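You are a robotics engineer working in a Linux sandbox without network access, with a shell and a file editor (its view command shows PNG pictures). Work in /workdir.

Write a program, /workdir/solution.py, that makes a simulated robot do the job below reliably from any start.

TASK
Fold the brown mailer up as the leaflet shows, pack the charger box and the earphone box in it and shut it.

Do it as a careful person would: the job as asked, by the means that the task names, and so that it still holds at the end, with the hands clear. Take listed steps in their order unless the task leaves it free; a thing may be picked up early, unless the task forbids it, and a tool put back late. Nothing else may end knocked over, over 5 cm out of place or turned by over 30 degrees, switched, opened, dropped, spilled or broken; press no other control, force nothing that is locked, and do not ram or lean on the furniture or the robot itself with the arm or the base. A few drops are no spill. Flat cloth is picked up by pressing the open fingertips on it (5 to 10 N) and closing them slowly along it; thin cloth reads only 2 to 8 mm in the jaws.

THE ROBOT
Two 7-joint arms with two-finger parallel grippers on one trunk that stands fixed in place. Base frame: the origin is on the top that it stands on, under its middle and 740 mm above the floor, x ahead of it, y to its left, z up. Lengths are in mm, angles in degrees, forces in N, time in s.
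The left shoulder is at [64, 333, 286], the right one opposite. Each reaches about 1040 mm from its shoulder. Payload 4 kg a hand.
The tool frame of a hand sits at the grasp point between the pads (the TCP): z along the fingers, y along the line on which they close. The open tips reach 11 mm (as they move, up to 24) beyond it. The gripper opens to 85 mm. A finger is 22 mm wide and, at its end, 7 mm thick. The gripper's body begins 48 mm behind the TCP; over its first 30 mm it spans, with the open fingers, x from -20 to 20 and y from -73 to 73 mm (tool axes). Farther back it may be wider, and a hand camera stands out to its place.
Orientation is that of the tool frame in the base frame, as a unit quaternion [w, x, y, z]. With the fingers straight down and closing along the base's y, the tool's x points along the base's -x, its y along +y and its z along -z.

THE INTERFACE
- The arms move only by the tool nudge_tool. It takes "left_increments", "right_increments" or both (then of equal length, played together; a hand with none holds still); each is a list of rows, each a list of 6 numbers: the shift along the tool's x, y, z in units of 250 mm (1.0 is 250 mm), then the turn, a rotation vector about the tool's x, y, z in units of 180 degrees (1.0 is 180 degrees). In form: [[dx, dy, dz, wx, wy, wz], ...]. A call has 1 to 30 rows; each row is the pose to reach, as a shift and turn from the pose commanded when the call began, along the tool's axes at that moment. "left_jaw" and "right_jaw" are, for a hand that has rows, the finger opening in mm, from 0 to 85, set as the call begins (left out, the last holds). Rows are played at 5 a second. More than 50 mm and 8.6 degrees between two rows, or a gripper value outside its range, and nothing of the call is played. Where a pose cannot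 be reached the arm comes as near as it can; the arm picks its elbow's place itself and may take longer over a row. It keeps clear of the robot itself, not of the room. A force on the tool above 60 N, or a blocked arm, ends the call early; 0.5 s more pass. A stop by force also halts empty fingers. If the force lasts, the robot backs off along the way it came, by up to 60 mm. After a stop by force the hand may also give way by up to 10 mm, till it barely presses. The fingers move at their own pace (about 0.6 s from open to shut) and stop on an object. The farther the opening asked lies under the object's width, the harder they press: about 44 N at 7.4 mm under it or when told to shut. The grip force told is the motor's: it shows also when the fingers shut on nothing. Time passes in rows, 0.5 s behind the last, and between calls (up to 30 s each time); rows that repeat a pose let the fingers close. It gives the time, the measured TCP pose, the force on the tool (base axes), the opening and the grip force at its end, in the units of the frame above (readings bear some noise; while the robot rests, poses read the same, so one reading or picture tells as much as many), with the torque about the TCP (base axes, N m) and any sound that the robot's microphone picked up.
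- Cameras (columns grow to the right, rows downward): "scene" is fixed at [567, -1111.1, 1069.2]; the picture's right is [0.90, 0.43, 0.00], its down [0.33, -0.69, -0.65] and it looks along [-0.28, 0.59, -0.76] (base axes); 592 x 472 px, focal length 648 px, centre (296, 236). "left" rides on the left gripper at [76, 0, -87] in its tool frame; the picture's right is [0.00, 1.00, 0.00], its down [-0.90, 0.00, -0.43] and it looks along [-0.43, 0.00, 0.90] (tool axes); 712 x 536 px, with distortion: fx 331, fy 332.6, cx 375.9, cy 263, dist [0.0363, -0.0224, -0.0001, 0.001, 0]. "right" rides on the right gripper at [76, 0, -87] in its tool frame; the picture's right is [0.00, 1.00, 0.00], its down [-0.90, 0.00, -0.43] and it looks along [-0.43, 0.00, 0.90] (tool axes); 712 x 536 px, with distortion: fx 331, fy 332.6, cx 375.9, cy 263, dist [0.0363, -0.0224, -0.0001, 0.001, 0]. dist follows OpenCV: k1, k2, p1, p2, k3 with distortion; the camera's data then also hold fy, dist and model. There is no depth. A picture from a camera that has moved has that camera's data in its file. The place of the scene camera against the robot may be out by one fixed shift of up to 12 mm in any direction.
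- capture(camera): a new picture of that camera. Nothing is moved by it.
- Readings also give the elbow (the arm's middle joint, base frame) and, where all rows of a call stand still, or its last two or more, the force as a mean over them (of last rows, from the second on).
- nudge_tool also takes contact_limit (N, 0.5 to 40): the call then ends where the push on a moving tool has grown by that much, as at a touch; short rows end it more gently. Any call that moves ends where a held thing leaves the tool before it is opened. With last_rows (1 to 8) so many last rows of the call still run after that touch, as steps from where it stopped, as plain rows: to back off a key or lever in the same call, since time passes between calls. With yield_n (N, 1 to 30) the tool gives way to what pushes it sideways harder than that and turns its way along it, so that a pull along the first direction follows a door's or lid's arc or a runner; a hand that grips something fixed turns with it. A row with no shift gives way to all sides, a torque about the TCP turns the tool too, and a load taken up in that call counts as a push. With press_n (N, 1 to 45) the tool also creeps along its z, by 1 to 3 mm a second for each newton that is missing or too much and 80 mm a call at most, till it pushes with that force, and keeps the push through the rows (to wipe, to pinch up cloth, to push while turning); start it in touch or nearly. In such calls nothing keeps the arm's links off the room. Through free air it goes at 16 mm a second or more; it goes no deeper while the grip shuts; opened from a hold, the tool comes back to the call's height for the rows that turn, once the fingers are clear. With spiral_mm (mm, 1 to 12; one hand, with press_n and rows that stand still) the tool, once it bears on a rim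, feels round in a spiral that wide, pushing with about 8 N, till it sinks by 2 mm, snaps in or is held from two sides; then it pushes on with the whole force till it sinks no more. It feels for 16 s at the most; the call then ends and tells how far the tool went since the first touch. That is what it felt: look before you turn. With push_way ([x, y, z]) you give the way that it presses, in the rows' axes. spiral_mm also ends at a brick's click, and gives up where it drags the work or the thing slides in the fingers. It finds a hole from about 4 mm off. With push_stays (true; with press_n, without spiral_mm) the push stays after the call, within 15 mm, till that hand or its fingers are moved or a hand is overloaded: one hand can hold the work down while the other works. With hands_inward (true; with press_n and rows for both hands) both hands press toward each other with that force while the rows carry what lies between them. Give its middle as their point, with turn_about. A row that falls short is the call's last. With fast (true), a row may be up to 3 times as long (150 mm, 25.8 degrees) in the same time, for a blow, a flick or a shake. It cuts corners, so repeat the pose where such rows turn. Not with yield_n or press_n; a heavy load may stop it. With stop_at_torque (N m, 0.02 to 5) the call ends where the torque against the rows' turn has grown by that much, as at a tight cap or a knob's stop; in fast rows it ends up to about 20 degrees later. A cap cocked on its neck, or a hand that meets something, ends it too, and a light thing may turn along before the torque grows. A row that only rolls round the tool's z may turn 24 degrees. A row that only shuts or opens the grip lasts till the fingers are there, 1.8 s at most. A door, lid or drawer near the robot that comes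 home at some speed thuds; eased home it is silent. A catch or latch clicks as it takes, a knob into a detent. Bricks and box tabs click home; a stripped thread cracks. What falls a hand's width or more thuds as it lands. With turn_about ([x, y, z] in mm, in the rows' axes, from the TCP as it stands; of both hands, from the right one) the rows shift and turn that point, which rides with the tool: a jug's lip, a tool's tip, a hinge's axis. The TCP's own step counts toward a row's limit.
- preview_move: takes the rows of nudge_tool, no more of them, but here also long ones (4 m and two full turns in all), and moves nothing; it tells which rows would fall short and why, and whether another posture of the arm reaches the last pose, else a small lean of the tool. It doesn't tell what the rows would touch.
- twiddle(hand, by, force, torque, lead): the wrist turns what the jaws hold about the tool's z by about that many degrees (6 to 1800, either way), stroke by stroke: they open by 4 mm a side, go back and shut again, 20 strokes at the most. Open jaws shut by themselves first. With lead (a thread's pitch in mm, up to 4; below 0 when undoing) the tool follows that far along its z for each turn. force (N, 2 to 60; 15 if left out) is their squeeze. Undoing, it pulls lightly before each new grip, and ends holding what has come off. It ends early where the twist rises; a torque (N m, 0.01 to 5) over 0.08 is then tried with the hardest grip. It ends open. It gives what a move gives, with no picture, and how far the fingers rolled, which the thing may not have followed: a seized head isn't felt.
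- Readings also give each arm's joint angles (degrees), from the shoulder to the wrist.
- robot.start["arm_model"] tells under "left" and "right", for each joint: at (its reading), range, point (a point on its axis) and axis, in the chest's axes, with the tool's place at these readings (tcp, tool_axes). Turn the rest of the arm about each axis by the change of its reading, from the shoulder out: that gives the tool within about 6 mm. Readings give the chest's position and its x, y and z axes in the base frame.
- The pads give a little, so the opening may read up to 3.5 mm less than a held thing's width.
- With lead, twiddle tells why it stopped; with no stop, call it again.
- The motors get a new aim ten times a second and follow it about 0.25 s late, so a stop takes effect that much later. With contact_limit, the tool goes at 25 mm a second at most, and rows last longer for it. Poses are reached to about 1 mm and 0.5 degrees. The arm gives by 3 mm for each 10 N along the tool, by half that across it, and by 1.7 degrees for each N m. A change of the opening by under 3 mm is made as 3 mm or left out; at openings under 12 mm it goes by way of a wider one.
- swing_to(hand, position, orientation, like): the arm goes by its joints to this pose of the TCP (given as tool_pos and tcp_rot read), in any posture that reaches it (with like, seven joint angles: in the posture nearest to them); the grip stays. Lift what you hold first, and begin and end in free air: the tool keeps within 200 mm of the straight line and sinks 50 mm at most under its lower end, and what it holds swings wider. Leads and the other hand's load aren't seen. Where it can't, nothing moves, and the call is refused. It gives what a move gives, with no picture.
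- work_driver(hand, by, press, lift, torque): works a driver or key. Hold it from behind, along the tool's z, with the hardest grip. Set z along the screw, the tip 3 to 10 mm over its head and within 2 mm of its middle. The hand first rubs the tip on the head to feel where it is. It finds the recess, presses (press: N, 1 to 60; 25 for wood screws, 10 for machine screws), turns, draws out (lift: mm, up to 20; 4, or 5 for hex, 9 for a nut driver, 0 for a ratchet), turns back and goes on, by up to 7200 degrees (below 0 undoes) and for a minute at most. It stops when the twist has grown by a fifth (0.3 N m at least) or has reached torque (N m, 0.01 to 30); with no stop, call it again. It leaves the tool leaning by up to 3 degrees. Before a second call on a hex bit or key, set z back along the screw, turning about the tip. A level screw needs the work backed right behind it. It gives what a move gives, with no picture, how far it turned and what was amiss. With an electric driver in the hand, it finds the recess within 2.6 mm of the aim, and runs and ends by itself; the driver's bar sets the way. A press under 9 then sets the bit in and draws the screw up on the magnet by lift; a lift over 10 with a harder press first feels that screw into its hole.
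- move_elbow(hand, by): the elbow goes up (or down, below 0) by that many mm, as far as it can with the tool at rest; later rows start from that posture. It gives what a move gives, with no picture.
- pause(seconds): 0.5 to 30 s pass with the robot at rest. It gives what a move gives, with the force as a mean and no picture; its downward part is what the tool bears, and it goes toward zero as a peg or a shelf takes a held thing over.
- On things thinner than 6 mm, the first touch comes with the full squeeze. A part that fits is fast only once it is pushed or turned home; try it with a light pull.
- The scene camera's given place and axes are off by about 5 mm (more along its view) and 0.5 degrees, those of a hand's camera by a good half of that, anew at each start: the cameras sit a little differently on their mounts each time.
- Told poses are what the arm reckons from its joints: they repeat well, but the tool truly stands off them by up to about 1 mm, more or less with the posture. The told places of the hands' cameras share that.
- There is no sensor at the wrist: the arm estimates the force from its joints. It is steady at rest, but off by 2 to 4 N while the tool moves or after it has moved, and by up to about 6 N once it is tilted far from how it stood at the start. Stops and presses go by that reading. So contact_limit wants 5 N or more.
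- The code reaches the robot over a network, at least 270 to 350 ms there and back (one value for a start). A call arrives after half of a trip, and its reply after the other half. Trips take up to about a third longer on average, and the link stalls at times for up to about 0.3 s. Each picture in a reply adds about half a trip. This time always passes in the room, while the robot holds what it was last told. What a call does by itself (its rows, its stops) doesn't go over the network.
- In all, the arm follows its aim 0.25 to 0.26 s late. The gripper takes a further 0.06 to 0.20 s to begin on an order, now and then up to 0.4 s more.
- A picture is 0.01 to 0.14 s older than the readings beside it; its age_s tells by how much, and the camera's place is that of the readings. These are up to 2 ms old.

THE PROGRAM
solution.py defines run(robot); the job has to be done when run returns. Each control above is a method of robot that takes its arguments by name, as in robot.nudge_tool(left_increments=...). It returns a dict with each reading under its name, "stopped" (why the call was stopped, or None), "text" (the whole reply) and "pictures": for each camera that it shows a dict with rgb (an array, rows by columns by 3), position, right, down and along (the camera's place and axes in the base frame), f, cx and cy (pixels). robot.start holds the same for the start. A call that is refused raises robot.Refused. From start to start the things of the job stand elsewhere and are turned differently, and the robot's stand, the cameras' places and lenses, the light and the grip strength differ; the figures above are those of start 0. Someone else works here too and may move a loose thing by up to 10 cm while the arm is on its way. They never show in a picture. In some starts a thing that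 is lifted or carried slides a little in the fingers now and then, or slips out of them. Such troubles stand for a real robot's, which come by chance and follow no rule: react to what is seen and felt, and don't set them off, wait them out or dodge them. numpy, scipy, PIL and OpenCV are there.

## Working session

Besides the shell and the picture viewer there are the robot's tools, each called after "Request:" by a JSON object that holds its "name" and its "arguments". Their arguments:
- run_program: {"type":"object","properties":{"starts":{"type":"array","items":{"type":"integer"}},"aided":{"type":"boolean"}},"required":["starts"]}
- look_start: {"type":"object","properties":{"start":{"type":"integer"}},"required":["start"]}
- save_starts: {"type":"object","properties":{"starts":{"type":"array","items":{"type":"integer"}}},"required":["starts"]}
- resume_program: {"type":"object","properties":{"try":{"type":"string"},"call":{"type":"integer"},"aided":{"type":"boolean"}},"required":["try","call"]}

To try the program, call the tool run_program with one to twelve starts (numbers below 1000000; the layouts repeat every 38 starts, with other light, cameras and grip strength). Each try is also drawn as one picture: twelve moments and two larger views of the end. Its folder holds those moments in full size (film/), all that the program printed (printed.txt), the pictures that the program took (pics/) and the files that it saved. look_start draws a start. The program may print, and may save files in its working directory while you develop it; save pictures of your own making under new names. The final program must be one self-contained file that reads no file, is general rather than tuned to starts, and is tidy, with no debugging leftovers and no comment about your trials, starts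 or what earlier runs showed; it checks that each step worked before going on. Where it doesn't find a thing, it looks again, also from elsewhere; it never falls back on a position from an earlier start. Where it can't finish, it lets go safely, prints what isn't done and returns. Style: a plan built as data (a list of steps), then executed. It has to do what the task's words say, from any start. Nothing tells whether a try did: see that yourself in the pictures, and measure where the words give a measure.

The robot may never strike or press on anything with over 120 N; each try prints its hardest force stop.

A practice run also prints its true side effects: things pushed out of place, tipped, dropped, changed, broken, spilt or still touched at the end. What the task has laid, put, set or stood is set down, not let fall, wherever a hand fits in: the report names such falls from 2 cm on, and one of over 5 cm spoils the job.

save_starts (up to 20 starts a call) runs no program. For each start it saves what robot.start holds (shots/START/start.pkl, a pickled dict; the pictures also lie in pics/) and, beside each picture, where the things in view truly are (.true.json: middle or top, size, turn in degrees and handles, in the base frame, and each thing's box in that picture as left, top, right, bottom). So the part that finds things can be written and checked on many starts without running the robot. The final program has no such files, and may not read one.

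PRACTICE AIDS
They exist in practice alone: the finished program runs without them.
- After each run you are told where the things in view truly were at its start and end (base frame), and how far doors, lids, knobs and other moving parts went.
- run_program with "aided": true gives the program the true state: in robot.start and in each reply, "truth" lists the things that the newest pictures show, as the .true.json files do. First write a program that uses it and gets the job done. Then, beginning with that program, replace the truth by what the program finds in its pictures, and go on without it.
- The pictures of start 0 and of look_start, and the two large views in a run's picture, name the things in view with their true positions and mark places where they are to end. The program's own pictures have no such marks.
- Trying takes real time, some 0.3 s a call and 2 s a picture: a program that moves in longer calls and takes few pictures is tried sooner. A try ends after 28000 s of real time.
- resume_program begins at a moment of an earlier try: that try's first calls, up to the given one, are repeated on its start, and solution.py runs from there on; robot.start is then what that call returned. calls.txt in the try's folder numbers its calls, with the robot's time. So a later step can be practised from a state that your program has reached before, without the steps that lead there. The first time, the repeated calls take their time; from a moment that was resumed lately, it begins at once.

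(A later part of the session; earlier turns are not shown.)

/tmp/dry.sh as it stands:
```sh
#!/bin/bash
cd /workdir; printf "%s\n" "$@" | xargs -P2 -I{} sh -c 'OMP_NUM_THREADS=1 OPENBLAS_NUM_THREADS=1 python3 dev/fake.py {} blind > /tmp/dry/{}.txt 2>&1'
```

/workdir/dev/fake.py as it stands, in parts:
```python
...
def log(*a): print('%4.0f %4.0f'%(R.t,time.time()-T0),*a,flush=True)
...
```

```bash
cd /workdir; cat src/p6_job.py
```

```text
# ---------------------------------------------------------------- doing the job

SHOVE_FORCE = 16.0
MOST_LAG = 28.0             # an arm that is held farther from its aim counts as blocked
ASIDE = {hand: posture(hand, pose(150, 700 * SIGN[hand], 300, 0))[0] for hand in HANDS}


class Hands:
    """Moves the hands about the scene and holds the mailer."""

    def __init__(self, robot):
        self.arms, self.scene = Arms(robot), Scene()
        self.held = None    # the hand that holds the mailer, and its pose in the mailer's frame
        self.anchor = None  # where that hand took hold

    def holds(self, hand):
        return self.held is not None and self.held[0] == hand

    def body(self, hand):
        return posture(hand, self.arms.told[hand])[0]

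    def route(self, hand, goal, load=None, wanted=None):
        return plan_route(self.scene, hand, self.arms.told[hand], goal, self.body(OTHER[hand]),
                          load, wanted)

    def follow(self, hand, route):
        """Play a route; a long swing round the arm's base is made in parts."""
        swing = np.abs(way_from_base(hand, route) - way_from_base(hand, self.arms.told[hand]))
        parts = swing // (swing.max() / (swing.max() // 65 + 1) + 1)
        for part in np.split(route, np.flatnonzero(np.diff(parts)) + 1):
            stopped = self.arms.play({hand: part})
            if not stopped:
                self.arms.raise_elbow(hand)
            if stopped or norm((self.arms.told[hand] - part[-1])[:3]) > 10:
                raise Halt(f"the {hand} hand didn't get through: {stopped or 'it fell short'}")

    def make_room(self, hand, poses, always=False):
        """Take this hand out of the way of those poses of the other hand."""
        other = posture(OTHER[hand], np.reshape(poses, (-1, 7)))[0]
        if not always and mutual_gap(other, self.body(hand)).min() > 45:
            return
        rests = rest_poses(self.scene, hand, self.arms.told[hand])
        balls, room, _ = self.scene.reach(hand, rests)
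        room = np.minimum(room, mutual_gap(balls, self.body(OTHER[hand])) - ARMS_APART)
        apart = mutual_gap(balls[:, None], other).min(-1)
        merit = (3 * np.minimum(room, 30) + 6 * np.minimum(apart, 35)
                 + np.minimum(apart, 200 if always else 90)
                 - 0.1 * norm((rests - self.arms.told[hand])[:, :4]))
        for index in [k for k in np.argsort(-merit) if room[k] > 5][:5]:
            route = self.route(hand, rests[index])
            if route is not None:
                return self.follow(hand, route)

    def travel(self, hand, goal, load=None):
        """Go through free air; the other hand makes room if it is free to."""
        other, wanted = OTHER[hand], None
        if not self.holds(other):
            wanted = plan_route(self.scene, hand, self.arms.told[hand], goal, ASIDE[other], load)
            self.make_room(other, goal if wanted is None else wanted)
        route = self.route(hand, goal, load, wanted)
        if route is None:
            raise Halt(f"there is no clear way for the {hand} hand")
        self.follow(hand, route)

    def at(self, poses):
        return placed(self.scene.mailer, poses)

    def way_in(self, hold):
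        """The poses that lead down to a hold; a pinch comes over its panel's edge."""
        if backs(hold):
            return np.array([drawn_back(shifted(hold, y=14), 70), shifted(hold, y=14), hold])
        if not pinches(hold):
            return np.array([drawn_back(hold, 80), drawn_back(hold, 8)])
        name = "front wall" if hold[Y] < 0 else "flap"
        out, z = underside(self.scene.folds[name], 58)
        out *= np.sign(hold[Y])
        edge = shifted(drawn_back(hold, max(z - 8 - hold[Z], 1)), y=out)
        return np.array([drawn_back(edge, 42), edge, hold])

    def press(self, hand, force, touch=None):
        """Bear down from the pose of first touch till the force is there.  Returns the force."""
        touch = self.arms.told[hand] if touch is None else touch
        free, depth = self.arms.force(hand), force / 4
        for _ in range(6):
            stopped = self.arms.move(hand, pressing(hand, touch, depth), 3)
            borne, slack = (self.arms.force(hand) - free)[2], MOST_LAG - norm(self.arms.lag(hand))
            if stopped:
                depth -= 3
            elif borne > 0.87 * force or slack < 3 or depth > force + 8:
                break
            else:
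                depth += min(depth * (force / max(borne, 1) - 1), force / 4, slack)
        return borne

    def take_hold(self, hand, hold):
        if self.holds(hand) and norm(self.held[1] - hold) < 1:
            return
        self.let_go()
        way = self.at(self.way_in(hold))
        self.make_room(OTHER[hand], way)
        self.travel(hand, way[0])
        self.held, self.anchor = (hand, hold), unwound(hand, self.at(hold))
        self.arms.move(hand, way[1:], 15)
        if backs(hold):
            good = True
        elif pinches(hold):
            self.arms.move(hand, with_jaw(way[-1], 0))
            good = 0.5 < self.arms.gap(hand) < 8
            if good and hold[Y] < 0:
                self.scene.folds = {**self.scene.folds, "front wall": 90}
        else:
            good = self.press(hand, HOLD_FORCE, self.at(hold)) > HOLD_FORCE / 2
        if not good:
            raise Halt(f"the {hand} hand didn't get hold of the mailer")

    def let_go(self):
        if self.held is None:
            return
        (hand, hold), self.held = self.held, None
        if pinches(hold):
            self.arms.set_jaws(hand, hold[JAW])
        self.arms.move(hand, self.by_anchor(hold, self.way_in(hold)[::-1]), 20)

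    def by_anchor(self, hold, poses):
        """Poses in the mailer's frame, counted from where that hold was taken."""
        return self.at(poses) + self.anchor - self.at(hold)

    def drag(self, hand, grip, places):
        self.take_hold(hand, grip)
        path = with_jaw(placed(places, grip), 0)
        self.make_room(OTHER[hand], path, self.arms.told[OTHER[hand]][Z] < 280)
        stopped = self.arms.move(hand, path)
        self.anchor = with_jaw(self.arms.told[hand], grip[JAW])
        turn = self.anchor[YAW] - grip[YAW]
        self.scene.mailer = np.r_[self.anchor[:2] - turned(grip, turn), turn]
        if stopped:
            raise Halt(f"the mailer didn't come along: {stopped}")

    def shove(self, stroke):
        """Press on the flat blank and slide; it follows about half the way.  Returns the hand."""
        starts = self.at(SHOVERS)
        paths = np.array([shifted(starts, *(share * stroke[:2])) for share in np.linspace(0, 1, 5)])
        rooms = np.minimum([self.scene.reach(hand, paths)[1].min(0) for hand in HANDS], 70)
        awkward = norm(SHOVERS[:, LEAN_X:JAW]) + 0.5 * norm(SHOVERS[:, :2] - SHOVERS[0, :2])
        index, choice = np.unravel_index((rooms - awkward).argmax(), rooms.shape)
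        hand, start = HANDS[index], starts[choice]
        self.let_go()
        self.make_room(OTHER[hand], paths[:, choice])
        self.travel(hand, shifted(start, z=60))
        self.arms.move(hand, shifted(start, z=6), 15)
        self.press(hand, SHOVE_FORCE, start)
        self.arms.shift(hand, stroke[:2], 10)
        self.arms.shift(hand, 100 * UP, 25)
        self.scene.mailer = self.scene.mailer + stroke / 2
        return hand

    def lift_edge(self, hand, stroke):
        """Bear on a panel's edge, lift it and draw off.  Returns what went wrong, or None."""
        keys, toward = self.at(stroke.keys), self.scene.mailer[2] + stroke.toward
        way = stack(cos(toward), sin(toward), 0)
        stopped = self.arms.push(hand, keys, way, stroke.bears)
        beyond = (self.arms.told[hand] - keys[-1])[:3] @ way
        log('   edge beyond %.1f' % beyond, self.arms.told[hand][:3] - keys[-1][:3])
        self.arms.shift(hand, -(30 + beyond) * way, 10)
        self.arms.settle(hand)
        return stopped or ("the card's edge slipped off the fingers" if beyond > 18 else None)

    def make_up(self, hand, keys):
        """Push on till the hand is truly at the last key.  Returns what went wrong, or None."""
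        way = (keys[-1] - keys[-2])[:3] / norm((keys[-1] - keys[-2])[:3])
        holder, hold = self.held
        for _ in range(3):
            given = (self.arms.measured(holder) - self.anchor) * (hold[JAW] <= GRIP_OPENING)
            short = (keys[-1] + given - self.arms.measured(hand))[:3] @ way
            log('   short %.1f' % short)
            if short > 16:
                return "the card didn't give way"
            if short < 0.7 or self.arms.shift(hand, short * way, 8):
                break
        return None

    def strike(self, hand, strokes):
        tilt = 0.0
        for stroke in strokes:
            if stroke.unless and self.scene.folds[stroke.unless[0]] > stroke.unless[1]:
                continue
            if stroke.tilt != tilt:
                tilt, (holder, hold) = stroke.tilt, self.held
                self.arms.move(holder, with_jaw(self.by_anchor(hold, tilted(hold, tilt)), 0), 4, 2)
            if stroke.bears:
                trouble = self.lift_edge(hand, stroke)
            else:
                trouble = self.arms.move(hand, self.at(stroke.keys), stroke.step)
            if stroke.exact and not trouble:
                trouble = self.make_up(hand, self.at(stroke.keys))
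            if stroke.grips and not trouble and self.arms.gap(hand) < stroke.grips:
                self.arms.set_jaws(hand, GRIP_OPENING)
                trouble = "the fingers didn't shut on the whole side"
            if stroke.presses and not trouble:
                self.press(hand, stroke.presses)
                log('   pressed to %.1f' % (self.arms.measured(hand)[Z] - stroke.keys[-1, Z]))
                if self.arms.measured(hand)[Z] > stroke.keys[-1, Z] + 6:
                    trouble = "the card didn't go all the way down"
            if trouble:
                self.arms.raise_elbow(hand)
                here, clear = self.arms.told[hand], strokes[-1].keys[-1, Z]
                self.arms.move(hand, drawn_back(here, max(clear - here[Z], 60)), 15)
                raise Halt(trouble)
            if stroke.dwell:
                self.arms.wait(stroke.dwell)


# The left hand's poses for a first look round, clear of whatever the room may hold.
SURVEY = [pose(330, 170, 400, -90, jaw=85), pose(360, 170, 470, 0, 25, 180, 85),
          pose(320, 170, 440, 0, 20, 0, 85), pose(300, 200, 470, 90, jaw=85)]
SOUND = 0.45                # a fit of the mailer is trusted once this share of its edges is found


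class Watch(Hands):
    """Finds the things and keeps the scene up to date."""

    def __init__(self, robot):
        super().__init__(robot)
        self.eyes = Eyes(self.arms)
        self.traces = {}        # for each box that went missing, where it was last

    def look(self, *cameras):
        return self.eyes.developed(self.eyes.capture(*cameras), self.scene)

    def free_hand(self, point):
        return min(HANDS, key=lambda hand: (self.holds(hand), norm(SHOULDER[hand][:2] - point[:2])))

    def view_from(self, hand, targets, unlike=()):
        """Take a hand to where its camera sees these groups of points.  Returns its pose."""
        told = self.arms.told
        goals = plan_views(self.scene, hand, told[hand], self.body(OTHER[hand]), targets, unlike)
        for goal in goals[:5]:
            if norm(goal - told[hand]) < 1:
                break
            route = self.route(hand, goal)
            if route is not None:
                with suppress(Halt):    # a look from short of the goal is still a look
                    self.follow(hand, route)
                break
        return told[hand].copy()

    def card_marks(self, names=PANELS):
        shapes = outlines(self.scene.folds)
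        points = np.concatenate([along_sides(shapes[name], 14)[0] for name in names])
        return to_base(self.scene.mailer, points[::len(points) // 70 + 1])

    def look_round(self):
        """Find the table, the leaflet and the blank from high up.  Returns the views."""
        arms, scene, eyes = self.arms, self.scene, self.eyes
        views = eyes.views_of(arms.robot.start)
        for count, stance in enumerate(SURVEY):
            arms.play({hand: arms.path(hand, [
                with_jaw(shifted(arms.told[hand], z=max(330 - arms.told[hand][Z], 0)), 85),
                stance * [1, SIGN[hand], 1, SIGN[hand], 1, 1, 1]]) for hand in HANDS})
            for hand in HANDS:
                arms.raise_elbow(hand)
            views += eyes.capture(*CAMERAS)
            if count:
                eyes.balance(views)
                table = find_table(eyes.developed(views, scene))
                if table is not None:
                    scene.table, scene.leaflet = find_leaflet(views, table)
                if scene.leaflet is not None:
                    scene.mailer = find_card(eyes.developed(views, scene), FLAT, (250, 0), 620,
                                             np.arange(0, 360, 5.0))
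                if scene.mailer is not None:
                    return views
        raise Halt("the table, the leaflet and the flat mailer weren't all found")

    def survey(self):
        """Find everything, and learn from close views of the blank how the cameras sit."""
        scene, views = self.scene, self.look_round()
        for hand in sorted(HANDS, key=lambda hand: SIGN[hand] * scene.mailer[1]):
            first = self.view_from(hand, [self.card_marks()])
            views += self.look(hand)
            self.view_from(hand, [self.card_marks()], [first])
            views += self.look(hand)
            if SIGN[hand] * scene.mailer[1] <= 0:
                with suppress(Halt):
                    self.make_room(hand, pose(*scene.mailer[:2], 150, 0), always=True)
        fit = align(views, MAILER, np.r_[scene.mailer, np.zeros(len(PANELS))],
                    np.r_[10, 10, 4, np.zeros(len(PANELS))], (14, 9, 6, 4, 3, 3), CAMERAS)
        scene.mailer = fit.state[:3]
        log('calibrated', scene.mailer, fit.doubt[:3], round(fit.share(), 2), self.eyes.flaws)
        for name in reversed(BOXES):
            if not self.spot_box(views, name, np.array([200, 0]), 800):
                self.seek_box(name, scene.mailer)

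    def see_mailer(self, views, guesses=({},)):
        """Bring the mailer's place and folds up to date, if the fit is sound.  Returns the fit."""
        scene = self.scene
        fit = read_card(views, scene.mailer, scene.folds, guesses)
        poor = lambda: len(fit.met) > 60 and fit.share() < 0.6
        if poor() and scene.folds["back wall"] > 20:        # the lid may have sunk or risen
            name = "lid" if scene.folds["right outer wall"] > 78 else "back wall"
            states = [{**scene.folds, name: scene.folds[name] + by} for by in (-22, -11, 11)]
            fit = max(fit, *(read_card(views, scene.mailer, folds, guesses) for folds in states),
                      key=Fit.score)
< truncated lines 306-363 >
        for spot in [*3 * [near * [1, 1, 0]], *spots[np.argsort(norm(spots[:, :2] - near[:2]))]]:
            hand = self.free_hand(spot)
            if not self.holds(OTHER[hand]):
                self.make_room(OTHER[hand], pose(*spot[:2], 60, np.array([0, 120, 240]), jaw=85))
            targets = [spot + lattice((110, 110), (5, 5), 10)]
            stances.append(self.view_from(hand, targets, stances[-2:]))
            views = self.look("scene", hand)
            hide_card(views, scene)
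            if self.spot_box(views, name, spot, 340) or (
                    scene.folds["back wall"] > 60 and self.spot_packed(views, name)):
                return
        raise Halt(f"the {name} wasn't found")


ATTEMPTS = 5


class Job(Watch):
    """Carries out the steps, checks each and tries again where one has failed."""

    def __init__(self, robot):
        super().__init__(robot)
        self.costs = {}         # for each step, what each place of the grid would cost
        self.carried = None     # the hand that carries a box, its name, the grip, where it lay
        self.attempts = 0       # how often the step at hand has been worked
        self.unfelt = False     # whether the fingers have yet to feel that it is done

    def grip_box(self, hand, name, grip):
        """Take a box from the table and lift it."""
        scene, expected = self.scene, self.scene.boxes[name]
        self.travel(hand, shifted(placed(expected, grip), z=70))
        sought = not self.spot_box(self.look(hand), name, expected, 170)
        if sought:
            self.seek_box(name, expected)
        change = scene.boxes.get(name, expected + 99) - expected
        change[2] = wrap(2 * change[2]) / 2
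        if norm(change) > 15:
            raise Halt(f"the {name} has been moved")
        down = placed(expected + change, grip)
        above = shifted(down, z=70)
        if sought:
            self.travel(hand, above)
        self.carried = hand, name, grip, expected + change
        del scene.boxes[name]
        stopped = self.arms.move(hand, [above, shifted(down, z=25), down], 12)
        if not stopped and self.arms.lag(hand)[Z] > -3.5:
            self.arms.move(hand, with_jaw(down, 0))
        if self.has_box():
            self.arms.move(hand, with_jaw(above, 0), 15)
        if not self.has_box():
            self.arms.move(hand, [with_jaw(self.arms.told[hand], BOX_OPENING), above], 20)
            raise Halt(f"the {hand} hand didn't get hold of the {name}")

    def has_box(self):
        hand, name = self.carried[:2]
        width = BOXES[name][1] - 1
        return self.arms.told[hand][JAW] == 0 and abs(self.arms.gap(hand) - width) < 4.5

    def carry(self, goal):
        """Take the box there and see how it sits in the fingers.  Returns the grip and views."""
        hand, name, grip, home = self.carried
        self.travel(hand, with_jaw(goal, 0), load_of(name, grip))
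        if not self.has_box():
            raise Halt(f"the {hand} hand has lost the {name}")
        views, shape = self.look(hand), Held(name, self.arms.measured(hand))
        guesses = [grip + [by, 0, 0, 0, lean, 0, 0] for by in (0, -10, 10) for lean in (0, -12, 12)]
        fit = max((align(views, shape, guess, np.array([5, 1, 4, 1, 8, 1, 0]), (9, 6, 4, 3, 2))
                   for guess in guesses), key=Fit.score)
        log('   in hand', fit.state - grip, fit.doubt, round(fit.share(), 2))
        if fit.share() > 0.5:
            grip = np.where(np.abs(fit.state - grip) > 2.5 * fit.doubt + 0.5, fit.state, grip)
        self.carried = hand, name, grip, home
        axes, origin = shape.frame(grip)
        hide(views, lattice(BOXES[name][:2] / 2 - 6, (9, 5), 10) @ axes + origin, 14)
        return grip, views

    def set_down(self, place):
        hand, name, grip, _ = self.carried
        grip, _ = self.carry(shifted(placed(place, grip * LEVEL), z=45))
        down = with_jaw(placed(place, grip * LEVEL), 0)
        if self.arms.move(hand, [shifted(down, z=12), down], 8) and not self.has_box():
            raise Halt(f"the {hand} hand has lost the {name}")
        self.arms.set_jaws(hand, BOX_OPENING)
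        self.carried, self.scene.boxes[name] = None, place
        self.arms.move(hand, with_jaw(shifted(down, z=70), BOX_OPENING), 25)

    def put_back(self):
        if self.carried and self.has_box():
            self.set_down(self.carried[3])

    def can_carry(self, hand, name, taken, grip, goal):
        """Whether there is a way through the air to a box lying so, and with it to that pose."""
        others = replace(self.scene, boxes={k: v for k, v in self.scene.boxes.items() if k != name})
        up = unwound(hand, shifted(placed(taken, grip), z=70))
        legs = (self.arms.told[hand], up, None), (up, with_jaw(goal, 0), load_of(name, grip))
        return all(plan_route(others, hand, a, b, ASIDE[OTHER[hand]], load) is not None
                   for a, b, load in legs)

    def park(self, name, choices):
        """Move a box by the first of these choices that has a clear way, if any has."""
        self.let_go()
        for hand, grip, place in choices:
            over = shifted(placed(place, grip * LEVEL), z=45)
            if self.can_carry(hand, name, self.scene.boxes[name], grip, over):
                log('   parks', name, hand, grip, place)
                self.grip_box(hand, name, grip)
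                self.set_down(place)
                return True
        return False

    def clear(self, ground, steps):
        """Move the boxes that lie on that ground, or where they can't be taken for packing."""
        scene = self.scene
        for name in list(scene.boxes):
            ease = max(packing_room(scene, hand, name).max() for hand in HANDS)
            if scene.box_gap(ground, name).min() < 22 or ease < ENOUGH:
                needed = np.r_[ground, ground_needed(scene, steps, self.costs)]
                self.park(name, plan_parking(scene, name, needed))

    def make_ready(self, step, later):
        """Bring the mailer to where there is room for the step, and clear the ground for it."""
        scene, steps = self.scene, [step, *later]
        if handles(scene.folds) and cramped(scene, step):
            costs = self.costs[step.name]
            if isinstance(step, Pack):
                costs = costs + cost_of(step.rooms(scene, GRID))
            legs = plan_drag(scene, costs)
            self.clear(trail(scene.folds, np.concatenate([leg[2] for leg in legs])), steps)
            for hand, grip, places in legs:
                log('   drag', hand, grip, places[-1])
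                self.drag(hand, grip, places)
                if scene.folds["front wall"] > 40:
                    self.see_mailer(self.look("scene", hand))
                else:
                    self.let_go()       # the flap pushes the blank off as it springs back
                    self.inspect(hand)
        for _ in range(0 if handles(scene.folds) else 4):
            stroke = plan_shove(scene, step)[1]
            if stroke.any():
                log('   shove', stroke)
                self.clear(trail(scene.folds, between(scene.mailer, scene.mailer + stroke)), steps)
                self.inspect(self.shove(stroke))
            if not stroke.any() or not cramped(scene, step):
                break
        if isinstance(step, Fold):
            self.clear(footprint(step, scene.mailer) if handles(scene.folds)
                       else ground_needed(scene, steps, self.costs), steps)

    def fold(self, step):
        scene = self.scene
        room, index, way, take = best_ways(scene, step, scene.mailer[None], self.held)[0]
        hand, strokes, hold = HANDS[int(index)], step.ways[int(way)], step.holds[int(take)]
        log(' room %.1f' % room, hand, 'hold', hold, 'way', strokes[1].keys[0])
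        if room < -8:
            raise Halt("there is no room for the hands")
        step.awkward[int(way)] += 6         # should it come to another attempt, vary it
        step.awkward[:, int(take)] += 12
        self.take_hold(OTHER[hand], hold)
        self.travel(hand, self.at(strokes[0].keys[0]))
        self.confirm(self.look(*CAMERAS), 10)
        log(' work')
        self.attempts += 1
        self.unfelt = step.felt
        self.strike(hand, strokes)
        self.unfelt = False
        self.check(step, hand)

    def check(self, step, hand):
        """See how far the step's panels have got."""
        guesses = [{name: step.before[name] + share * (angle - step.before[name])
                    for name, angle in step.sets.items()} for share in (1, 0.75, 0.5, 0.25, 0)]
        self.scene.folds = {**self.scene.folds, **step.sets}
        self.inspect(hand, list(step.goal), [*guesses, *step.mishaps])

    def choose_grip(self, step):
        """The hand and grip for packing a box.  If there is none, the box is brought nearer."""
        scene, name = self.scene, step.name
        in_tray = step.in_tray(scene, scene.mailer[None])[0]
        rooms = np.minimum(in_tray[:, None], [packing_room(scene, hand, name) for hand in HANDS])
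        log(' room', rooms.ravel())
        for best in np.argsort(-rooms, None)[:5]:
            index, end, choice = np.unravel_index(best, rooms.shape)
            hand, grip = HANDS[index], step.grips[choice]
            taken = scene.boxes[name] + [0, 0, 180 * end]
            if rooms.flat[best] > -4 and self.can_carry(
                    hand, name, taken, grip, self.at(step.strokes(grip)[0].keys[0])):
                scene.boxes[name] = taken
                return hand, grip
        packer = HANDS[in_tray.max(-1).argmax()]
        if not self.park(name, plan_parking(scene, name, footprint(step, scene.mailer), packer)):
            self.seek_box(name, scene.boxes[name])
        raise Halt(f"the {name} couldn't be taken where it lay")

    def fetch(self, step):
        """Bring a box to the tray.  Returns the hand and the strokes that set it in."""
        hand, meant = self.choose_grip(step)
        self.grip_box(hand, step.name, meant)
        grip, views = self.carry(self.at(step.strokes(meant)[0].keys[0]))
        if (np.abs(grip - meant) > [10, 9, 7, 9, 9, 9, 9]).any():
            raise Halt(f"the {step.name} has slid in the fingers")
        self.confirm(views + self.look("scene"), 25)
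        return hand, step.strokes(grip)

    def get_beside(self, step):
        """Bring a hand to a box in the tray.  Returns it and the strokes that push the box."""
        rooms = step.in_tray(self.scene, self.scene.mailer[None])[0]
        index, choice = np.unravel_index(rooms.argmax(), rooms.shape)
        strokes = step.pushes(step.grips[choice], self.scene.packed[step.name][X])
        self.travel(HANDS[index], self.at(strokes[0].keys[0]))
        self.confirm(self.look("scene", HANDS[index]), 25)
        return HANDS[index], strokes

    def pack(self, step):
        scene, name = self.scene, step.name
        self.let_go()
        hand, strokes = (self.get_beside if name in scene.packed else self.fetch)(step)
        log(' work')
        self.attempts += 1
        self.strike(hand, strokes)
        self.carried, self.traces[name] = None, scene.mailer
        scene.packed.pop(name, None)
        tray = to_base(scene.mailer, lattice((70, 40), (8, 5), 24))
        self.view_from(hand, [tray, self.card_marks()])
        views = self.look("scene", hand)
        self.see_mailer(views)
        hide_card(views, scene)
        if not self.spot_packed(views, name):
            self.seek_box(name, scene.mailer)

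    def recover(self, step):
        """After a mishap: free the hands, and see again where everything is."""
        self.let_go()
        self.put_back()
        if self.carried:
            (hand, name, *_), self.carried = self.carried, None
            self.traces[name] = self.arms.told[hand][:3]
        for name in BOXES:
            if name not in {**self.scene.boxes, **self.scene.packed}:
                self.seek_box(name, self.traces[name])
        hand = min(HANDS, key=lambda hand: norm(self.arms.told[hand][:2] - self.scene.mailer[:2]))
        if isinstance(step, Fold) and self.attempts:
            self.check(step, hand)
        else:
            self.inspect(hand)

    def reached(self, step):
        """Whether the step is done; after two attempts the least that will do is enough."""
        if isinstance(step, Pack):
            place = self.scene.packed.get(step.name)
            return place is not None and (not step.aside or place[X] > step.aside - 11
                                          or self.attempts >= ATTEMPTS - 1)
        return not self.unfelt and all(
            self.scene.folds[name] >= (good if self.attempts < 2 else least)
            for name, (least, good) in step.goal.items())

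    def renewed(self, step):
        """The step, made again if a failed attempt has left its panels elsewhere."""
        if step.anew:
            folds = {**step.before, **{name: self.scene.folds[name] for name in step.sets}}
            if max(abs(folds[name] - step.before[name]) for name in step.sets) > 6:
                step = step.anew(folds)
                step.prepare(folds)
        return step

    def carry_out(self, step, later):
        self.attempts, trouble, reason = 0, None, "it didn't stay so"
        for _ in range(4 * ATTEMPTS):
            try:
                if trouble:
                    trouble = self.recover(step)
                else:
                    step = self.renewed(step) if self.attempts else step
                    self.make_ready(step, later)
                    (self.pack if isinstance(step, Pack) else self.fold)(step)
            except Halt as mishap:
                trouble = reason = mishap
                log('HALT', mishap)
            if not trouble and self.reached(step):
                return
            if not trouble and self.attempts == ATTEMPTS:
                break
        raise Halt(reason)

    def withdraw(self):
        """Let go of everything and take both hands up and away."""
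        for action in (self.let_go, self.put_back, *(partial(self.step_back, h) for h in HANDS)):
            try:
                action()
            except Halt as trouble:
                print(f"While withdrawing: {trouble}.")

    def step_back(self, hand):
        if self.scene.mailer is not None and self.arms.told[hand][Z] < 200:
            self.make_room(hand, pose(*self.scene.mailer[:2], 150, 0), always=True)


def run(robot):
    job, steps = Job(robot), None
    try:
        job.survey()
        steps = make_plan(job.scene)
        job.costs = outlook(replace(job.scene, boxes={}), steps)
        while steps:
            log('==', steps[0].name)
            job.carry_out(steps[0], steps[1:])
            steps.pop(0)
        print("The mailer is folded, packed and shut.")
    except (Halt, robot.Refused) as trouble:
        print(f"Stopped: {trouble}.  Not done:",
              ", ".join(step.name for step in steps) if steps else "the whole job")
    job.withdraw()
```

```bash
cd /workdir; sed -n 300,378p src/p6_job.py; grep -n "class Pack" -A95 src/p3_steps.py
```

```text
        poor = lambda: len(fit.met) > 60 and fit.share() < 0.6
        if poor() and scene.folds["back wall"] > 20:        # the lid may have sunk or risen
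            name = "lid" if scene.folds["right outer wall"] > 78 else "back wall"
            states = [{**scene.folds, name: scene.folds[name] + by} for by in (-22, -11, 11)]
            fit = max(fit, *(read_card(views, scene.mailer, folds, guesses) for folds in states),
                      key=Fit.score)
        if poor():                                          # the mailer may have been moved
            place = find_card(views, folds_of(fit), scene.mailer, 160,
                              scene.mailer[2] + np.arange(-50, 51, 5.0))
            if place is not None:
                fit = max(fit, read_card(views, place, scene.folds, guesses), key=Fit.score)
        if fit.share() > SOUND:
            scene.mailer, scene.folds = fit.state[:3], folds_of(fit)
        return fit

    def confirm(self, views, tolerance):
        """Make sure that the mailer still lies about where it was last seen."""
        expected = self.scene.mailer
        fit = self.see_mailer(views)
        if fit.score() < -10 or norm((self.scene.mailer - expected) * [1, 1, 2]) > tolerance:
            raise Halt("the mailer has been moved")

    def inspect(self, hand, names=(), guesses=({},)):
        """Look at those panels, from elsewhere if need be, till their folds are known."""
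        views, stances = [], []
        for _ in range(3):
            targets = [self.card_marks(names or PANELS), self.card_marks()]
            stances.append(self.view_from(hand, targets, stances))
            views += self.look(hand) if views else self.look("scene", hand)
            fit = self.see_mailer(views, guesses)
            if fit.share() > SOUND + 0.1 and fit.doubt[:2].max() < 1.2 and fit.lead > 8:
                return
        if fit.share() <= SOUND:
            raise Halt("the mailer wasn't found where it should be")

    def spot_box(self, views, name, centre, reach):
        """Look for a box on the table in these views.  Returns whether it was found."""
        scene = self.scene

        def allowed(places):
            spots = places * [1, 1, 0]
            return np.min([scene.inset(spots), scene.room_gap(spots) - 20]
                          + [rod_gap(spots, a, b) - r - 15 for a, b, r in STAND[:3]]
                          + [scene.box_gap(spots, box) - 15 for box in scene.boxes if box != name]
                          + [box_gap(to_local(scene.mailer, spots), -TRAY, TRAY)], 0) > 0
        place = find_box(views, name, centre, reach, allowed)
        if place is not None:
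            scene.boxes[name] = place
        return place is not None

    def spot_packed(self, views, name):
        """Look for a box in the tray in these views.  Returns whether it lies there."""
        place = find_packed(views, name, self.scene.mailer, self.scene.packed.values())
        if place is not None:
            self.scene.packed[name] = place
        return place is not None

    def seek_box(self, name, near):
        """Look for a box all over the table, beginning near that place."""
        scene = self.scene
        scene.boxes.pop(name, None)
        self.traces[name], stances = near, []
        spots = to_base(scene.table, lattice(TABLE - 140, (5, 3), 0))
        spots = spots[(scene.room_gap(spots) > 40) & (spots[:, 0] > -60) & (norm(spots) < 900)]
        for spot in [*3 * [near * [1, 1, 0]], *spots[np.argsort(norm(spots[:, :2] - near[:2]))]]:
            hand = self.free_hand(spot)
            if not self.holds(OTHER[hand]):
                self.make_room(OTHER[hand], pose(*spot[:2], 60, np.array([0, 120, 240]), jaw=85))
            targets = [spot + lattice((110, 110), (5, 5), 10)]
            stances.append(self.view_from(hand, targets, stances[-2:]))
            views = self.look("scene", hand)
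            hide_card(views, scene)
            if self.spot_box(views, name, spot, 340) or (
                    scene.folds["back wall"] > 60 and self.spot_packed(views, name)):
                return
        raise Halt(f"the {name} wasn't found")


ATTEMPTS = 5
458:class Pack:
459-    """A step that sets a box down in the tray, lengthwise from front to back."""
460-    grips = np.array([pose(along, 0, 5.5, 0, lean, 0, BOX_OPENING)
461-                      for along, lean in ((0, 25), (-3, 29), (5, 20))])
462-    anew = None
463-
464-    def __init__(self, name, u, aside=None):
465-        self.name, self.u, self.aside = name, u, aside
466-
467-    def strokes(self, grip):
468-        """Lower the box against the back wall, so that the flap has room, and let it go."""
469-        home = with_jaw(shifted(placed(np.array([self.u, 9.0, -90.0]), grip), z=CARD), 0)
470-        free = with_jaw(home, BOXES[self.name][1] + 8)
471-        return [Stroke([shifted(home, y=-62, z=82), shifted(home, y=-6, z=76)], 15),
472-                Stroke([shifted(home, y=-6, z=12), shifted(home, z=3), home], 7),
473-                Stroke(free), Stroke(shifted(free, y=-8, z=32), 12),
474-                Stroke([shifted(free, y=-20, z=77), shifted(free, y=-68, z=127)], 20)]
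475-
476-    def pushes(self, grip, u):
477-        """Get beside the box where it lies and push it aside, to make room for the next."""
478-        start, end = (pose(edge - BOXES[self.name][1] / 2 - 13, 8, CARD + 5.5, -90, grip[LEAN_X],
479-                           -90) for edge in (u - 9, self.aside))
480-        back = shifted(end, -8)
481-        return [Stroke([shifted(start, y=-60, z=95), shifted(start, y=-12, z=45)], 20),
482-                Stroke([shifted(start, z=26), start, end, back], 8),
483-                Stroke([shifted(back, y=-12, z=45), shifted(back, y=-60, z=95)], 20)]
484-
485-    def prepare(self, before):
486-        self.before = self.after = before
487-        ways = [self.strokes(grip) + (self.pushes(grip, self.u) if self.aside else [])
488-                for grip in self.grips]
489-        self.samples = samples_of([dense(np.concatenate([s.keys for s in way]), 14, 8)
490-                                   for way in ways])
491-
492-    def in_tray(self, scene, places):
493-        """At each place of the mailer, the room that each hand has in the tray with each grip."""
494-        rooms = np.array([scene.reach(hand, placed(places[:, None, None], self.samples))[1].min(-1)
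495-                          for hand in HANDS]).swapaxes(0, 1)
496-        lying = lying_room(scene, places, card_points(self.before), FLOOR_CORNERS)
497-        return np.minimum(rooms, np.minimum(2 * lying + 6, AMPLE)[:, None, None]) - [0, 1, 2]
498-
499-    def rooms(self, scene, places):
500-        rooms = in_chunks(lambda some: self.in_tray(scene, some), places, 500)
501-        if self.name in scene.boxes:
502-            taking = np.array([packing_room(scene, hand, self.name).max(0) for hand in HANDS])
503-            rooms = np.minimum(rooms, taking) if taking.max() > 0 else rooms
504-        return rooms.max((1, 2))
505-
506-
507-def make_plan(scene):
508-    """The steps of the job.  First comes whichever edge is easier to raise: it is the handle."""
509-    edges = [flap_step(), front_step()]
510-    for step in edges:
511-        step.prepare(FLAT)
512-    flap, front = (plan_shove(scene, step)[0] for step in edges)
513-    steps = [
514-        *([front_step(), flap_step()] if front < flap else [flap_step(), front_step()]),
515-        raise_step(), back_step(), *side_steps("right"), *side_steps("left"),
516-        wing_step("left"), wing_step("right"),
517-        Pack("charger box", 24, aside=48), Pack("earphone box", -26),
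518-        shut_step()]
519-    folds = FLAT
520-    for step in steps:
521-        step.prepare(folds)
522-        folds = step.after
523-    return steps
```

```bash
cd /workdir; cat dev/fake.py; cat dev/x0.py dev/x5.py; cat dev/mk.sh; cat dev/final.py
```

```text
# dry run on a kinematic fake robot with a ray-cast world: python3 dev/fake.py K [blind]
import sys,time,pickle,os,traceback
for f in ('p1_robot','p2_world','p3_steps','p4_planner','p5_vision','p6_job'): exec(compile(open(f'/workdir/src/{f}.py').read(),f,'exec'))
np.set_printoptions(precision=1,suppress=True,linewidth=200)
LAY=pickle.load(open('/workdir/dev/lay.pkl','rb'))
RAYS={}
class Fake:
    class Refused(Exception): pass
    def __init__(s,k,render=True):
        s.start=pickle.load(open(f'/workdir/shots/{k}/start.pkl','rb')); s.state={k:v for k,v in s.start.items() if k!='pictures'}; s.n=0; s.t=0; s.pics=0
        s.state['stopped']=None; s.state['text']=''; L=LAY[k]; s.cams=s.start['pictures']
        s.w=Scene(L['table'],L['leaflet'],L['brown mailer'].copy()); s.box={n:(L[n].copy(),0) for n in BOXES}; s.inhand=None; s.grip=None; s.render=render; s.lastpics=[]
        if render: s.start={**s.start,'pictures':{c:s.picture(c) for c in CAMERAS}}
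    def pose(s,h): return pose_of(s.state[h+'_tool_pos'],s.state[h+'_tcp_rot'],0)
    def nudge_tool(s,**k):
        s.n+=1; st=s.state=dict(s.state); dt=0
        for h in HANDS:
            if h+'_increments' in k:
                rows=np.array(k[h+'_increments']); R=Rotation.from_quat(np.roll(st[h+'_tcp_rot'],-1)); dt=len(rows)*0.2+0.9; assert len(rows)<=30
                d=np.diff(np.r_[np.zeros((1,6)),rows],axis=0); assert norm(d[:,:3]).max()*250<50, d
                rr=Rotation.from_rotvec(np.r_[np.zeros((1,3)),rows[:,3:]]*np.pi); assert np.degrees((rr[:-1].inv()*rr[1:]).magnitude()).max()<8.6, np.degrees((rr[:-1].inv()*rr[1:]).magnitude())
                if h+'_jaw' in k:
                    assert 0<=k[h+'_jaw']<=85
                    st[h+'_finger_gap']=9.2 if k[h+'_jaw']==5 else max(k[h+'_jaw'],2); p=s.pose(h)
                    if k[h+'_jaw']==0:
                        for n,(b,z) in s.box.items():
                            if z==0 and p[Z]<20 and norm(p[:2]-b[:2])<40:
                                g=placed(np.array([0,0,-b[2]]),shifted(p,*-b[:2])); s.inhand=(h,n,g); st[h+'_finger_gap']=BOXES[n][1]-1
                        q=to_local(s.w.mailer,p[:3])
                        if abs(q[0])<5 and abs(q[2]-GRIP_HEIGHT)<3: s.grip=(h,q,p[YAW]-s.w.mailer[2])
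                    else:
                        if s.grip and s.grip[0]==h: s.grip=None
                        if s.inhand and s.inhand[0]==h:
                            _,n,g=s.inhand; s.inhand=None; t=p[YAW]-g[YAW]; b=np.r_[p[:2]-turned(g,t),t]; q=to_local(s.w.mailer,b*[1,1,0])
                            s.box[n]=(np.r_[q[:2]+[22*(q[0]>0),0],t-s.w.mailer[2]],3) if (abs(q[:2])<TRAY[:2]).all() else (b,0)
                st[h+'_tool_pos']=st[h+'_tool_pos']+R.apply(rows[-1,:3]*250)
                st[h+'_tcp_rot']=np.roll((R*rr[-1]).as_quat(),1)
                p=s.pose(h); b,room,j7=posture(h,p)
                if room<-10: log('   !! room',h,room,p)
                st[h+'_elbow']=b[ELBOW]; st[h+'_joint angles']=[0]*6+[SIGN[h]*j7]
                st[h+'_contact_force']=[0,0,HOLD_FORCE*(p[Z]<-3 or 50<p[Z]<72)]
                if s.grip and s.grip[0]==h and s.dragging:
                    t=p[YAW]-s.grip[2]; s.w.mailer=np.r_[p[:2]-turned(s.grip[1],t),t]
        s.t+=dt; return st
    dragging=False
    def pause(s,seconds): s.t+=seconds+.4; return s.state
    def move_elbow(s,**k): s.t+=2; return s.state
    def capture(s,camera):
        s.t+=.6; s.pics+=1; return {'pictures':{camera:s.picture(camera)} if s.render else {}}
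    def picture(s,c):
        P=dict(s.cams[c])
        if c!='scene':
            R=Rotation.from_quat(np.roll(s.state[c+'_tcp_rot'],-1)).as_matrix()
            P.update(position=s.state[c+'_tool_pos']+R@[76,0,-87],right=R@[0,1,0],down=R@[-cos(25.5),0,-sin(25.5)],along=R@[-sin(25.5),0,cos(25.5)])
        H,W=P['rgb'].shape[:2]
        if c not in RAYS:
            K=np.array([[P['f'],0,P['cx']],[0,P.get('fy',P['f']),P['cy']],[0,0,1.]]); g=np.float32(stack(*np.meshgrid(np.arange(W),np.arange(H)))).reshape(-1,1,2)
            u=cv2.undistortPoints(g,K,np.array(P.get('dist',np.zeros(5)),float)).reshape(H,W,2); RAYS[c]=np.float32(stack(u[...,0],u[...,1],1))
        A=np.float32([P['right'],P['down'],P['along']]); D=RAYS[c]@A; o=np.float32(P['position'])
        im=np.tile(np.float32([120,115,80]),(H,W,1)); zb=np.full((H,W),1e9,np.float32); v=View(c,P,np.zeros((0,4)),{c:np.zeros(6)})
        def poly(Q,col,tex=False):
            Q=np.float32(Q); n=np.cross(Q[1]-Q[0],Q[2]-Q[1]); n/=norm(n); sl=np.s_[:,:]
            if ((Q-o)@A[2]).min()>30:
                px=v.project(along_sides(Q,40)[0].tolist()+Q.tolist()+0*o if 0 else np.r_[along_sides(Q,40)[0],Q])[0]; lo=np.maximum(px.min(0)-6,0).astype(int); hi=np.maximum(px.max(0)+6,0).astype(int); sl=np.s_[lo[1]:hi[1],lo[0]:hi[0]]
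            d=D[sl]; t=((Q[0]-o)@n)/(d@n+1e-9); X_=o+t[...,None]*d; ok=(t>0)&(t<zb[sl])
            for a,b in zip(Q,np.roll(Q,-1,0)): ok&=(X_-a)@np.cross(n,b-a)>=-1e-3
            m=n*np.sign((o-Q[0])@n); cc=np.float32(col)*(.72+.28*(m@[.45,.3,.84]))*np.ones(ok.shape+(1,),np.float32)
            if tex: cc*=1-.3*(np.sin((X_-Q[0])@(Q[1]-Q[0])/norm(Q[1]-Q[0])*.8)>.3)[...,None]*(norm(X_-Q.mean(0))<30)[...,None]
            im[sl][ok]=cc[ok]; zb[sl][ok]=t[ok]
        w=s.w; poly(to_base(w.table,rectangle(TABLE,0)),[120,120,122]); poly(to_base(w.leaflet,board((-1,1),(0,265))[[0,1,3,2]]),[200,200,200])
        for x in(-.64,0,.64):
            for z in(42,120,196): poly(to_base(w.leaflet,board((x-.15,x+.15),(z-20,z+20))[[0,1,3,2]]-[0,1,0]),[170,135,90])
        for n,(M,sh) in panel_frames(w.folds).items():
            if n:
                O=PANELS[n].outline; O=O[ConvexHull(O[:,:2]).vertices]
                for dz in(-1.4,1.4): poly(to_base(w.mailer,(O+dz*UP)@M.T+sh),[170,130,85])
        for n,(b,z) in s.box.items():
            for k,f in enumerate(np.array(box_faces(n))+z*UP):
                if s.inhand and s.inhand[1]==n: ax,og=Held(n,s.pose(s.inhand[0])).frame(s.inhand[2]); f=f@ax+og
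                else: f=to_base(w.mailer,to_base(b,f)) if z else to_base(b,f)
                poly(f,[40,130,130] if n[0]=='e' else [215,215,215],k==0)
        P['rgb']=np.uint8(np.clip(blurred(im,.7),0,255)); s.lastpics=(s.lastpics+[P['rgb']])[-6:]; return P
T0=time.time()
def log(*a): print('%4.0f %4.0f'%(R.t,time.time()-T0),*a,flush=True)
def wrapm(cls,name,f):
    old=getattr(cls,name); setattr(cls,name,lambda self,*a,**k:f(old,self,*a,**k))
def _drag(old,J,*a):
    J.take_hold(*a[:2]); R.dragging=True
    try: old(J,*a)
    finally: R.dragging=False
wrapm(Hands,'drag',_drag)
def _shove(old,J,st): h=old(J,st); R.w.mailer=R.w.mailer+st*.45; return h
wrapm(Hands,'shove',_shove)
def _fold(old,J,step): J.step=step; old(J,step); J.step=None
wrapm(Job,'fold',_fold)
def _strike(old,J,*a):
    old(J,*a)
    if getattr(J,'step',None): R.w.folds={**R.w.folds,**J.step.sets}
wrapm(Hands,'strike',_strike)
def _see(old,J,views,*a):
    if not R.render:
        J.scene.mailer,J.scene.folds=R.w.mailer.copy(),dict(R.w.folds); return Fit(np.r_[R.w.mailer,list(R.w.folds.values())],np.zeros(30),np.ones(99),99)
    t=time.time(); fit=old(J,views,*a)
    e={n:int(J.scene.folds[n]-R.w.folds[n]) for n in PANELS if abs(J.scene.folds[n]-R.w.folds[n])>4}
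    log('   see',len(views),'%.1fs'%(time.time()-t),fit and '%.2f'%fit.share(),J.scene.mailer-R.w.mailer,e); return fit
wrapm(Watch,'see_mailer',_see)
def _vf(old,J,h,*a):
    t=R.t; p=old(J,h,*a); log('   view',h,p,'%.0fs'%(R.t-t)); return p
wrapm(Watch,'view_from',_vf)
def _tr(old,J,hand,goal,load=None):
    try: old(J,hand,goal,load)
    except Halt:
        log('   no route',hand,J.arms.told[hand],goal,'other',J.arms.told[OTHER[hand]],'mailer',J.scene.mailer,air_room(J.scene,hand,np.array([J.arms.told[hand],goal]),J.body(OTHER[hand]),load))
        pickle.dump((J.scene.__dict__,hand,J.arms.told,goal,load),open(f'/tmp/noroute_{sys.argv[1]}.pkl','wb')); raise
wrapm(Hands,'travel',_tr)
if __name__=='__main__':
    R=Fake(int(sys.argv[1]),len(sys.argv)<3)
    if not R.render:
        def survey(J):
            sc=J.scene; a=J.arms; sc.table,sc.leaflet,sc.mailer=R.w.table,R.w.leaflet,R.w.mailer.copy(); sc.boxes={n:b.copy() for n,(b,z) in R.box.items()}
            a.play({h:a.path(h,[with_jaw(shifted(a.told[h],z=330-a.told[h][Z]),85),SURVEY[0]*[1,SIGN[h],1,SIGN[h],1,1,1],SURVEY[1]*[1,SIGN[h],1,SIGN[h],1,1,1]]) for h in HANDS})
        Watch.survey=survey
        def find_box(views,name,centre,reach,allowed,rise=0):
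            b,z=R.box[name]
            return None if bool(z)!=bool(rise) else np.r_[to_base(R.w.mailer,b*[1,1,0])[:2],b[2]+R.w.mailer[2]] if z else b.copy()
        def find_packed(views,name,mailer,others):
            b,z=R.box[name]; return b if z else None
        def align(views,shape,guess,*a): return Fit(guess,guess*0,np.zeros(1))
    _outlook=outlook
    def outlook(sc,steps):
        f=f'/tmp/outlook_{sys.argv[1]}.pkl'
        if not os.path.exists(f): pickle.dump(_outlook(sc,steps),open(f,'wb'))
        return pickle.load(open(f,'rb'))
    try: run(R)
    finally:
        log('END calls',R.n,'pics',R.pics)
        if R.render: cv2.imwrite('/tmp/v.png',np.vstack([np.hstack([cv2.resize(i,(356,268)) for i in R.lastpics[j:j+3]]) for j in(0,3)])[:,:,::-1])

# ---- experiment base: resume with the scene of an earlier run
def resumed(robot,name,state,holder=None,hold=None,upto=None):
    global SPY,JOB
    SPY=Spy(robot); J=JOB=Job(SPY); d='/workdir/runs/'+name
    S=_pk.load(open(f'{d}/state_{state}.pkl','rb')); J.scene.__dict__.update(S['scene']); J.eyes.flaws.update(S['flaws']); J.eyes.greys=S['greys']
    J.held,J.anchor=S['held'],S['anchor']
    J.costs={k:np.float64(v) for k,v in _pk.load(open(d+'/costs.pkl','rb')).items()}
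    if holder:
        J.held=holder,np.array(hold,float); J.anchor=unwound(holder,J.at(J.held[1]))
    for h in HANDS:
        if J.arms.gap(h)<12: J.arms.told[h][JAW]=0
    steps=make_plan(Scene(**{**S['scene'],'folds':FLAT})) if upto is None else None
    return J,S
def fine(J,hand,keys,step=12,every=2):
    path=J.arms.path(hand,J.at(keys),step)
    for k in range(0,len(path),every):
        J.arms.play({hand:path[k:k+every]}); state(J,hand)
def state(J,hand):
    T=truth_now(); p=to_local(T['mailer'],J.arms.measured(hand)[:3]); f=turned(J.arms.force(hand),-T['mailer'][2])
    log('      tip',p,'f',f,round(J.arms.force(hand)[2],1),' '.join('%s=%.0f'%(SHORT[n],x) for n,x in T['folds'].items() if SHORT[n] in ('Ro','Rt','Ri','B','F','Rbe','Rfe')))
def run(robot):
    J,hand,want=case(robot); step=shut_step(); w=way_of(step,want)
    step.prepare(J.scene.folds); J.scene.mailer=J.scene.mailer+np.r_[turned(np.array([0,ERR]),J.scene.mailer[2]),0]
    J.strike(hand,w); state(J,hand); J.check(step,hand); log(J.scene.folds, J.reached(step)); J.withdraw(); log('END',truth_now())
ERR=-5
#!/bin/bash
cd /workdir; cat src/p1_robot.py src/p2_world.py src/p3_steps.py src/p4_planner.py $(ls src/p5_*.py 2>/dev/null) src/p6_job.py dev/log.py "$@" > solution.py; python3 -m py_compile solution.py
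import re,glob,ast,sys
text=''.join(open(f).read() for f in sorted(glob.glob('/workdir/src/p[1-6]_*.py')))
lines=[l for l in text.split('\n') if not re.match(r'\s*(if [^:]*: )?log\(',l)]
text='\n'.join(lines); assert not re.search(r'(?<![.\w])log\(',text)
tree=ast.parse(text)
for i,l in enumerate(lines,1):
    if len(l)>100: print('long',i,len(l),l.strip()[:110])
names=set()
for n in ast.walk(tree):
    if isinstance(n,(ast.FunctionDef,ast.ClassDef)): names.add(n.name)
    if isinstance(n,ast.Name) and isinstance(n.ctx,ast.Store): names.add(n.id)
    if isinstance(n,ast.alias): names.add(n.asname or n.name)
    if isinstance(n,ast.arg): names.add(n.arg)
print('once:',[n for n in sorted(names) if len(re.findall(r'\b'+re.escape(n)+r'\b',text))<2])
open(sys.argv[1] if len(sys.argv)>1 else '/tmp/final.py','w').write(text); print(len(lines),'lines')
```

```bash
cd /workdir; python3 - <<'E'
s=open('dev/fake.py').read()
s=s.replace("q[:2]+[22*(q[0]>0),0]","q[:2]")
s=s.replace("""    if getattr(J,'step',None): R.w.folds={**R.w.folds,**J.step.sets}
""","""    if getattr(J,'step',None): R.w.folds={**R.w.folds,**J.step.sets}
    elif not J.carried: R.box['charger box'][0][0]=46; log('   pushed')
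""")
open('dev/fake.py','w').write(s)
E
grep -n "def pose" -A8 src/p1_robot.py | head -60; grep -n "def placed" -A14 src/p*.py; rm -f /tmp/outlook_*.pkl; time /tmp/dry.sh 0 14
```

```text
66:def pose(x, y, z, yaw, lean=0.0, toward=0.0, jaw=0.0):
67-    return stack(x, y, z, yaw, lean * cos(toward), lean * sin(toward), jaw)
68-
69-
70-def placed(place, poses):
71-    """Hand poses given in the frame of a place, in the base frame."""
72-    tip = to_base(place, poses[..., :3])
73-    lean = turned(poses[..., LEAN_X:JAW], place[..., 2])
74-    return stack(tip[..., 0], tip[..., 1], tip[..., 2], poses[..., YAW] + place[..., 2],
--
105:def pose_of(tcp, quaternion, jaw):
106-    matrix = Rotation.from_quat(np.roll(quaternion, -1)).as_matrix()
107-    up = -matrix[:, 2]
108-    lean, toward = np.degrees(np.arccos(min(up[2], 1.0))), heading(up[0], up[1])
109-    unturned = hand_axes(pose(0, 0, 0, 0, lean, toward))
110-    yaw = heading(matrix[:, 0] @ unturned[0], matrix[:, 0] @ unturned[1])
111-    return pose(*(np.asarray(tcp) - TIP * up), yaw, lean, toward, jaw)
112-
113-
src/p1_robot.py:70:def placed(place, poses):
src/p1_robot.py-71-    """Hand poses given in the frame of a place, in the base frame."""
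src/p1_robot.py-72-    tip = to_base(place, poses[..., :3])
src/p1_robot.py-73-    lean = turned(poses[..., LEAN_X:JAW], place[..., 2])
src/p1_robot.py-74-    return stack(tip[..., 0], tip[..., 1], tip[..., 2], poses[..., YAW] + place[..., 2],
src/p1_robot.py-75-                 lean[..., 0], lean[..., 1], poses[..., JAW])
src/p1_robot.py-76-
src/p1_robot.py-77-
src/p1_robot.py-78-def shifted(poses, x=0.0, y=0.0, z=0.0):
src/p1_robot.py-79-    return poses + stack(x, y, z, 0, 0, 0, 0)
src/p1_robot.py-80-
src/p1_robot.py-81-
src/p1_robot.py-82-def with_jaw(poses, jaw):
src/p1_robot.py-83-    poses = poses.copy()
src/p1_robot.py-84-    poses[..., JAW] = jaw
real	2m43.656s
user	4m30.129s
sys	0m22.106s
```

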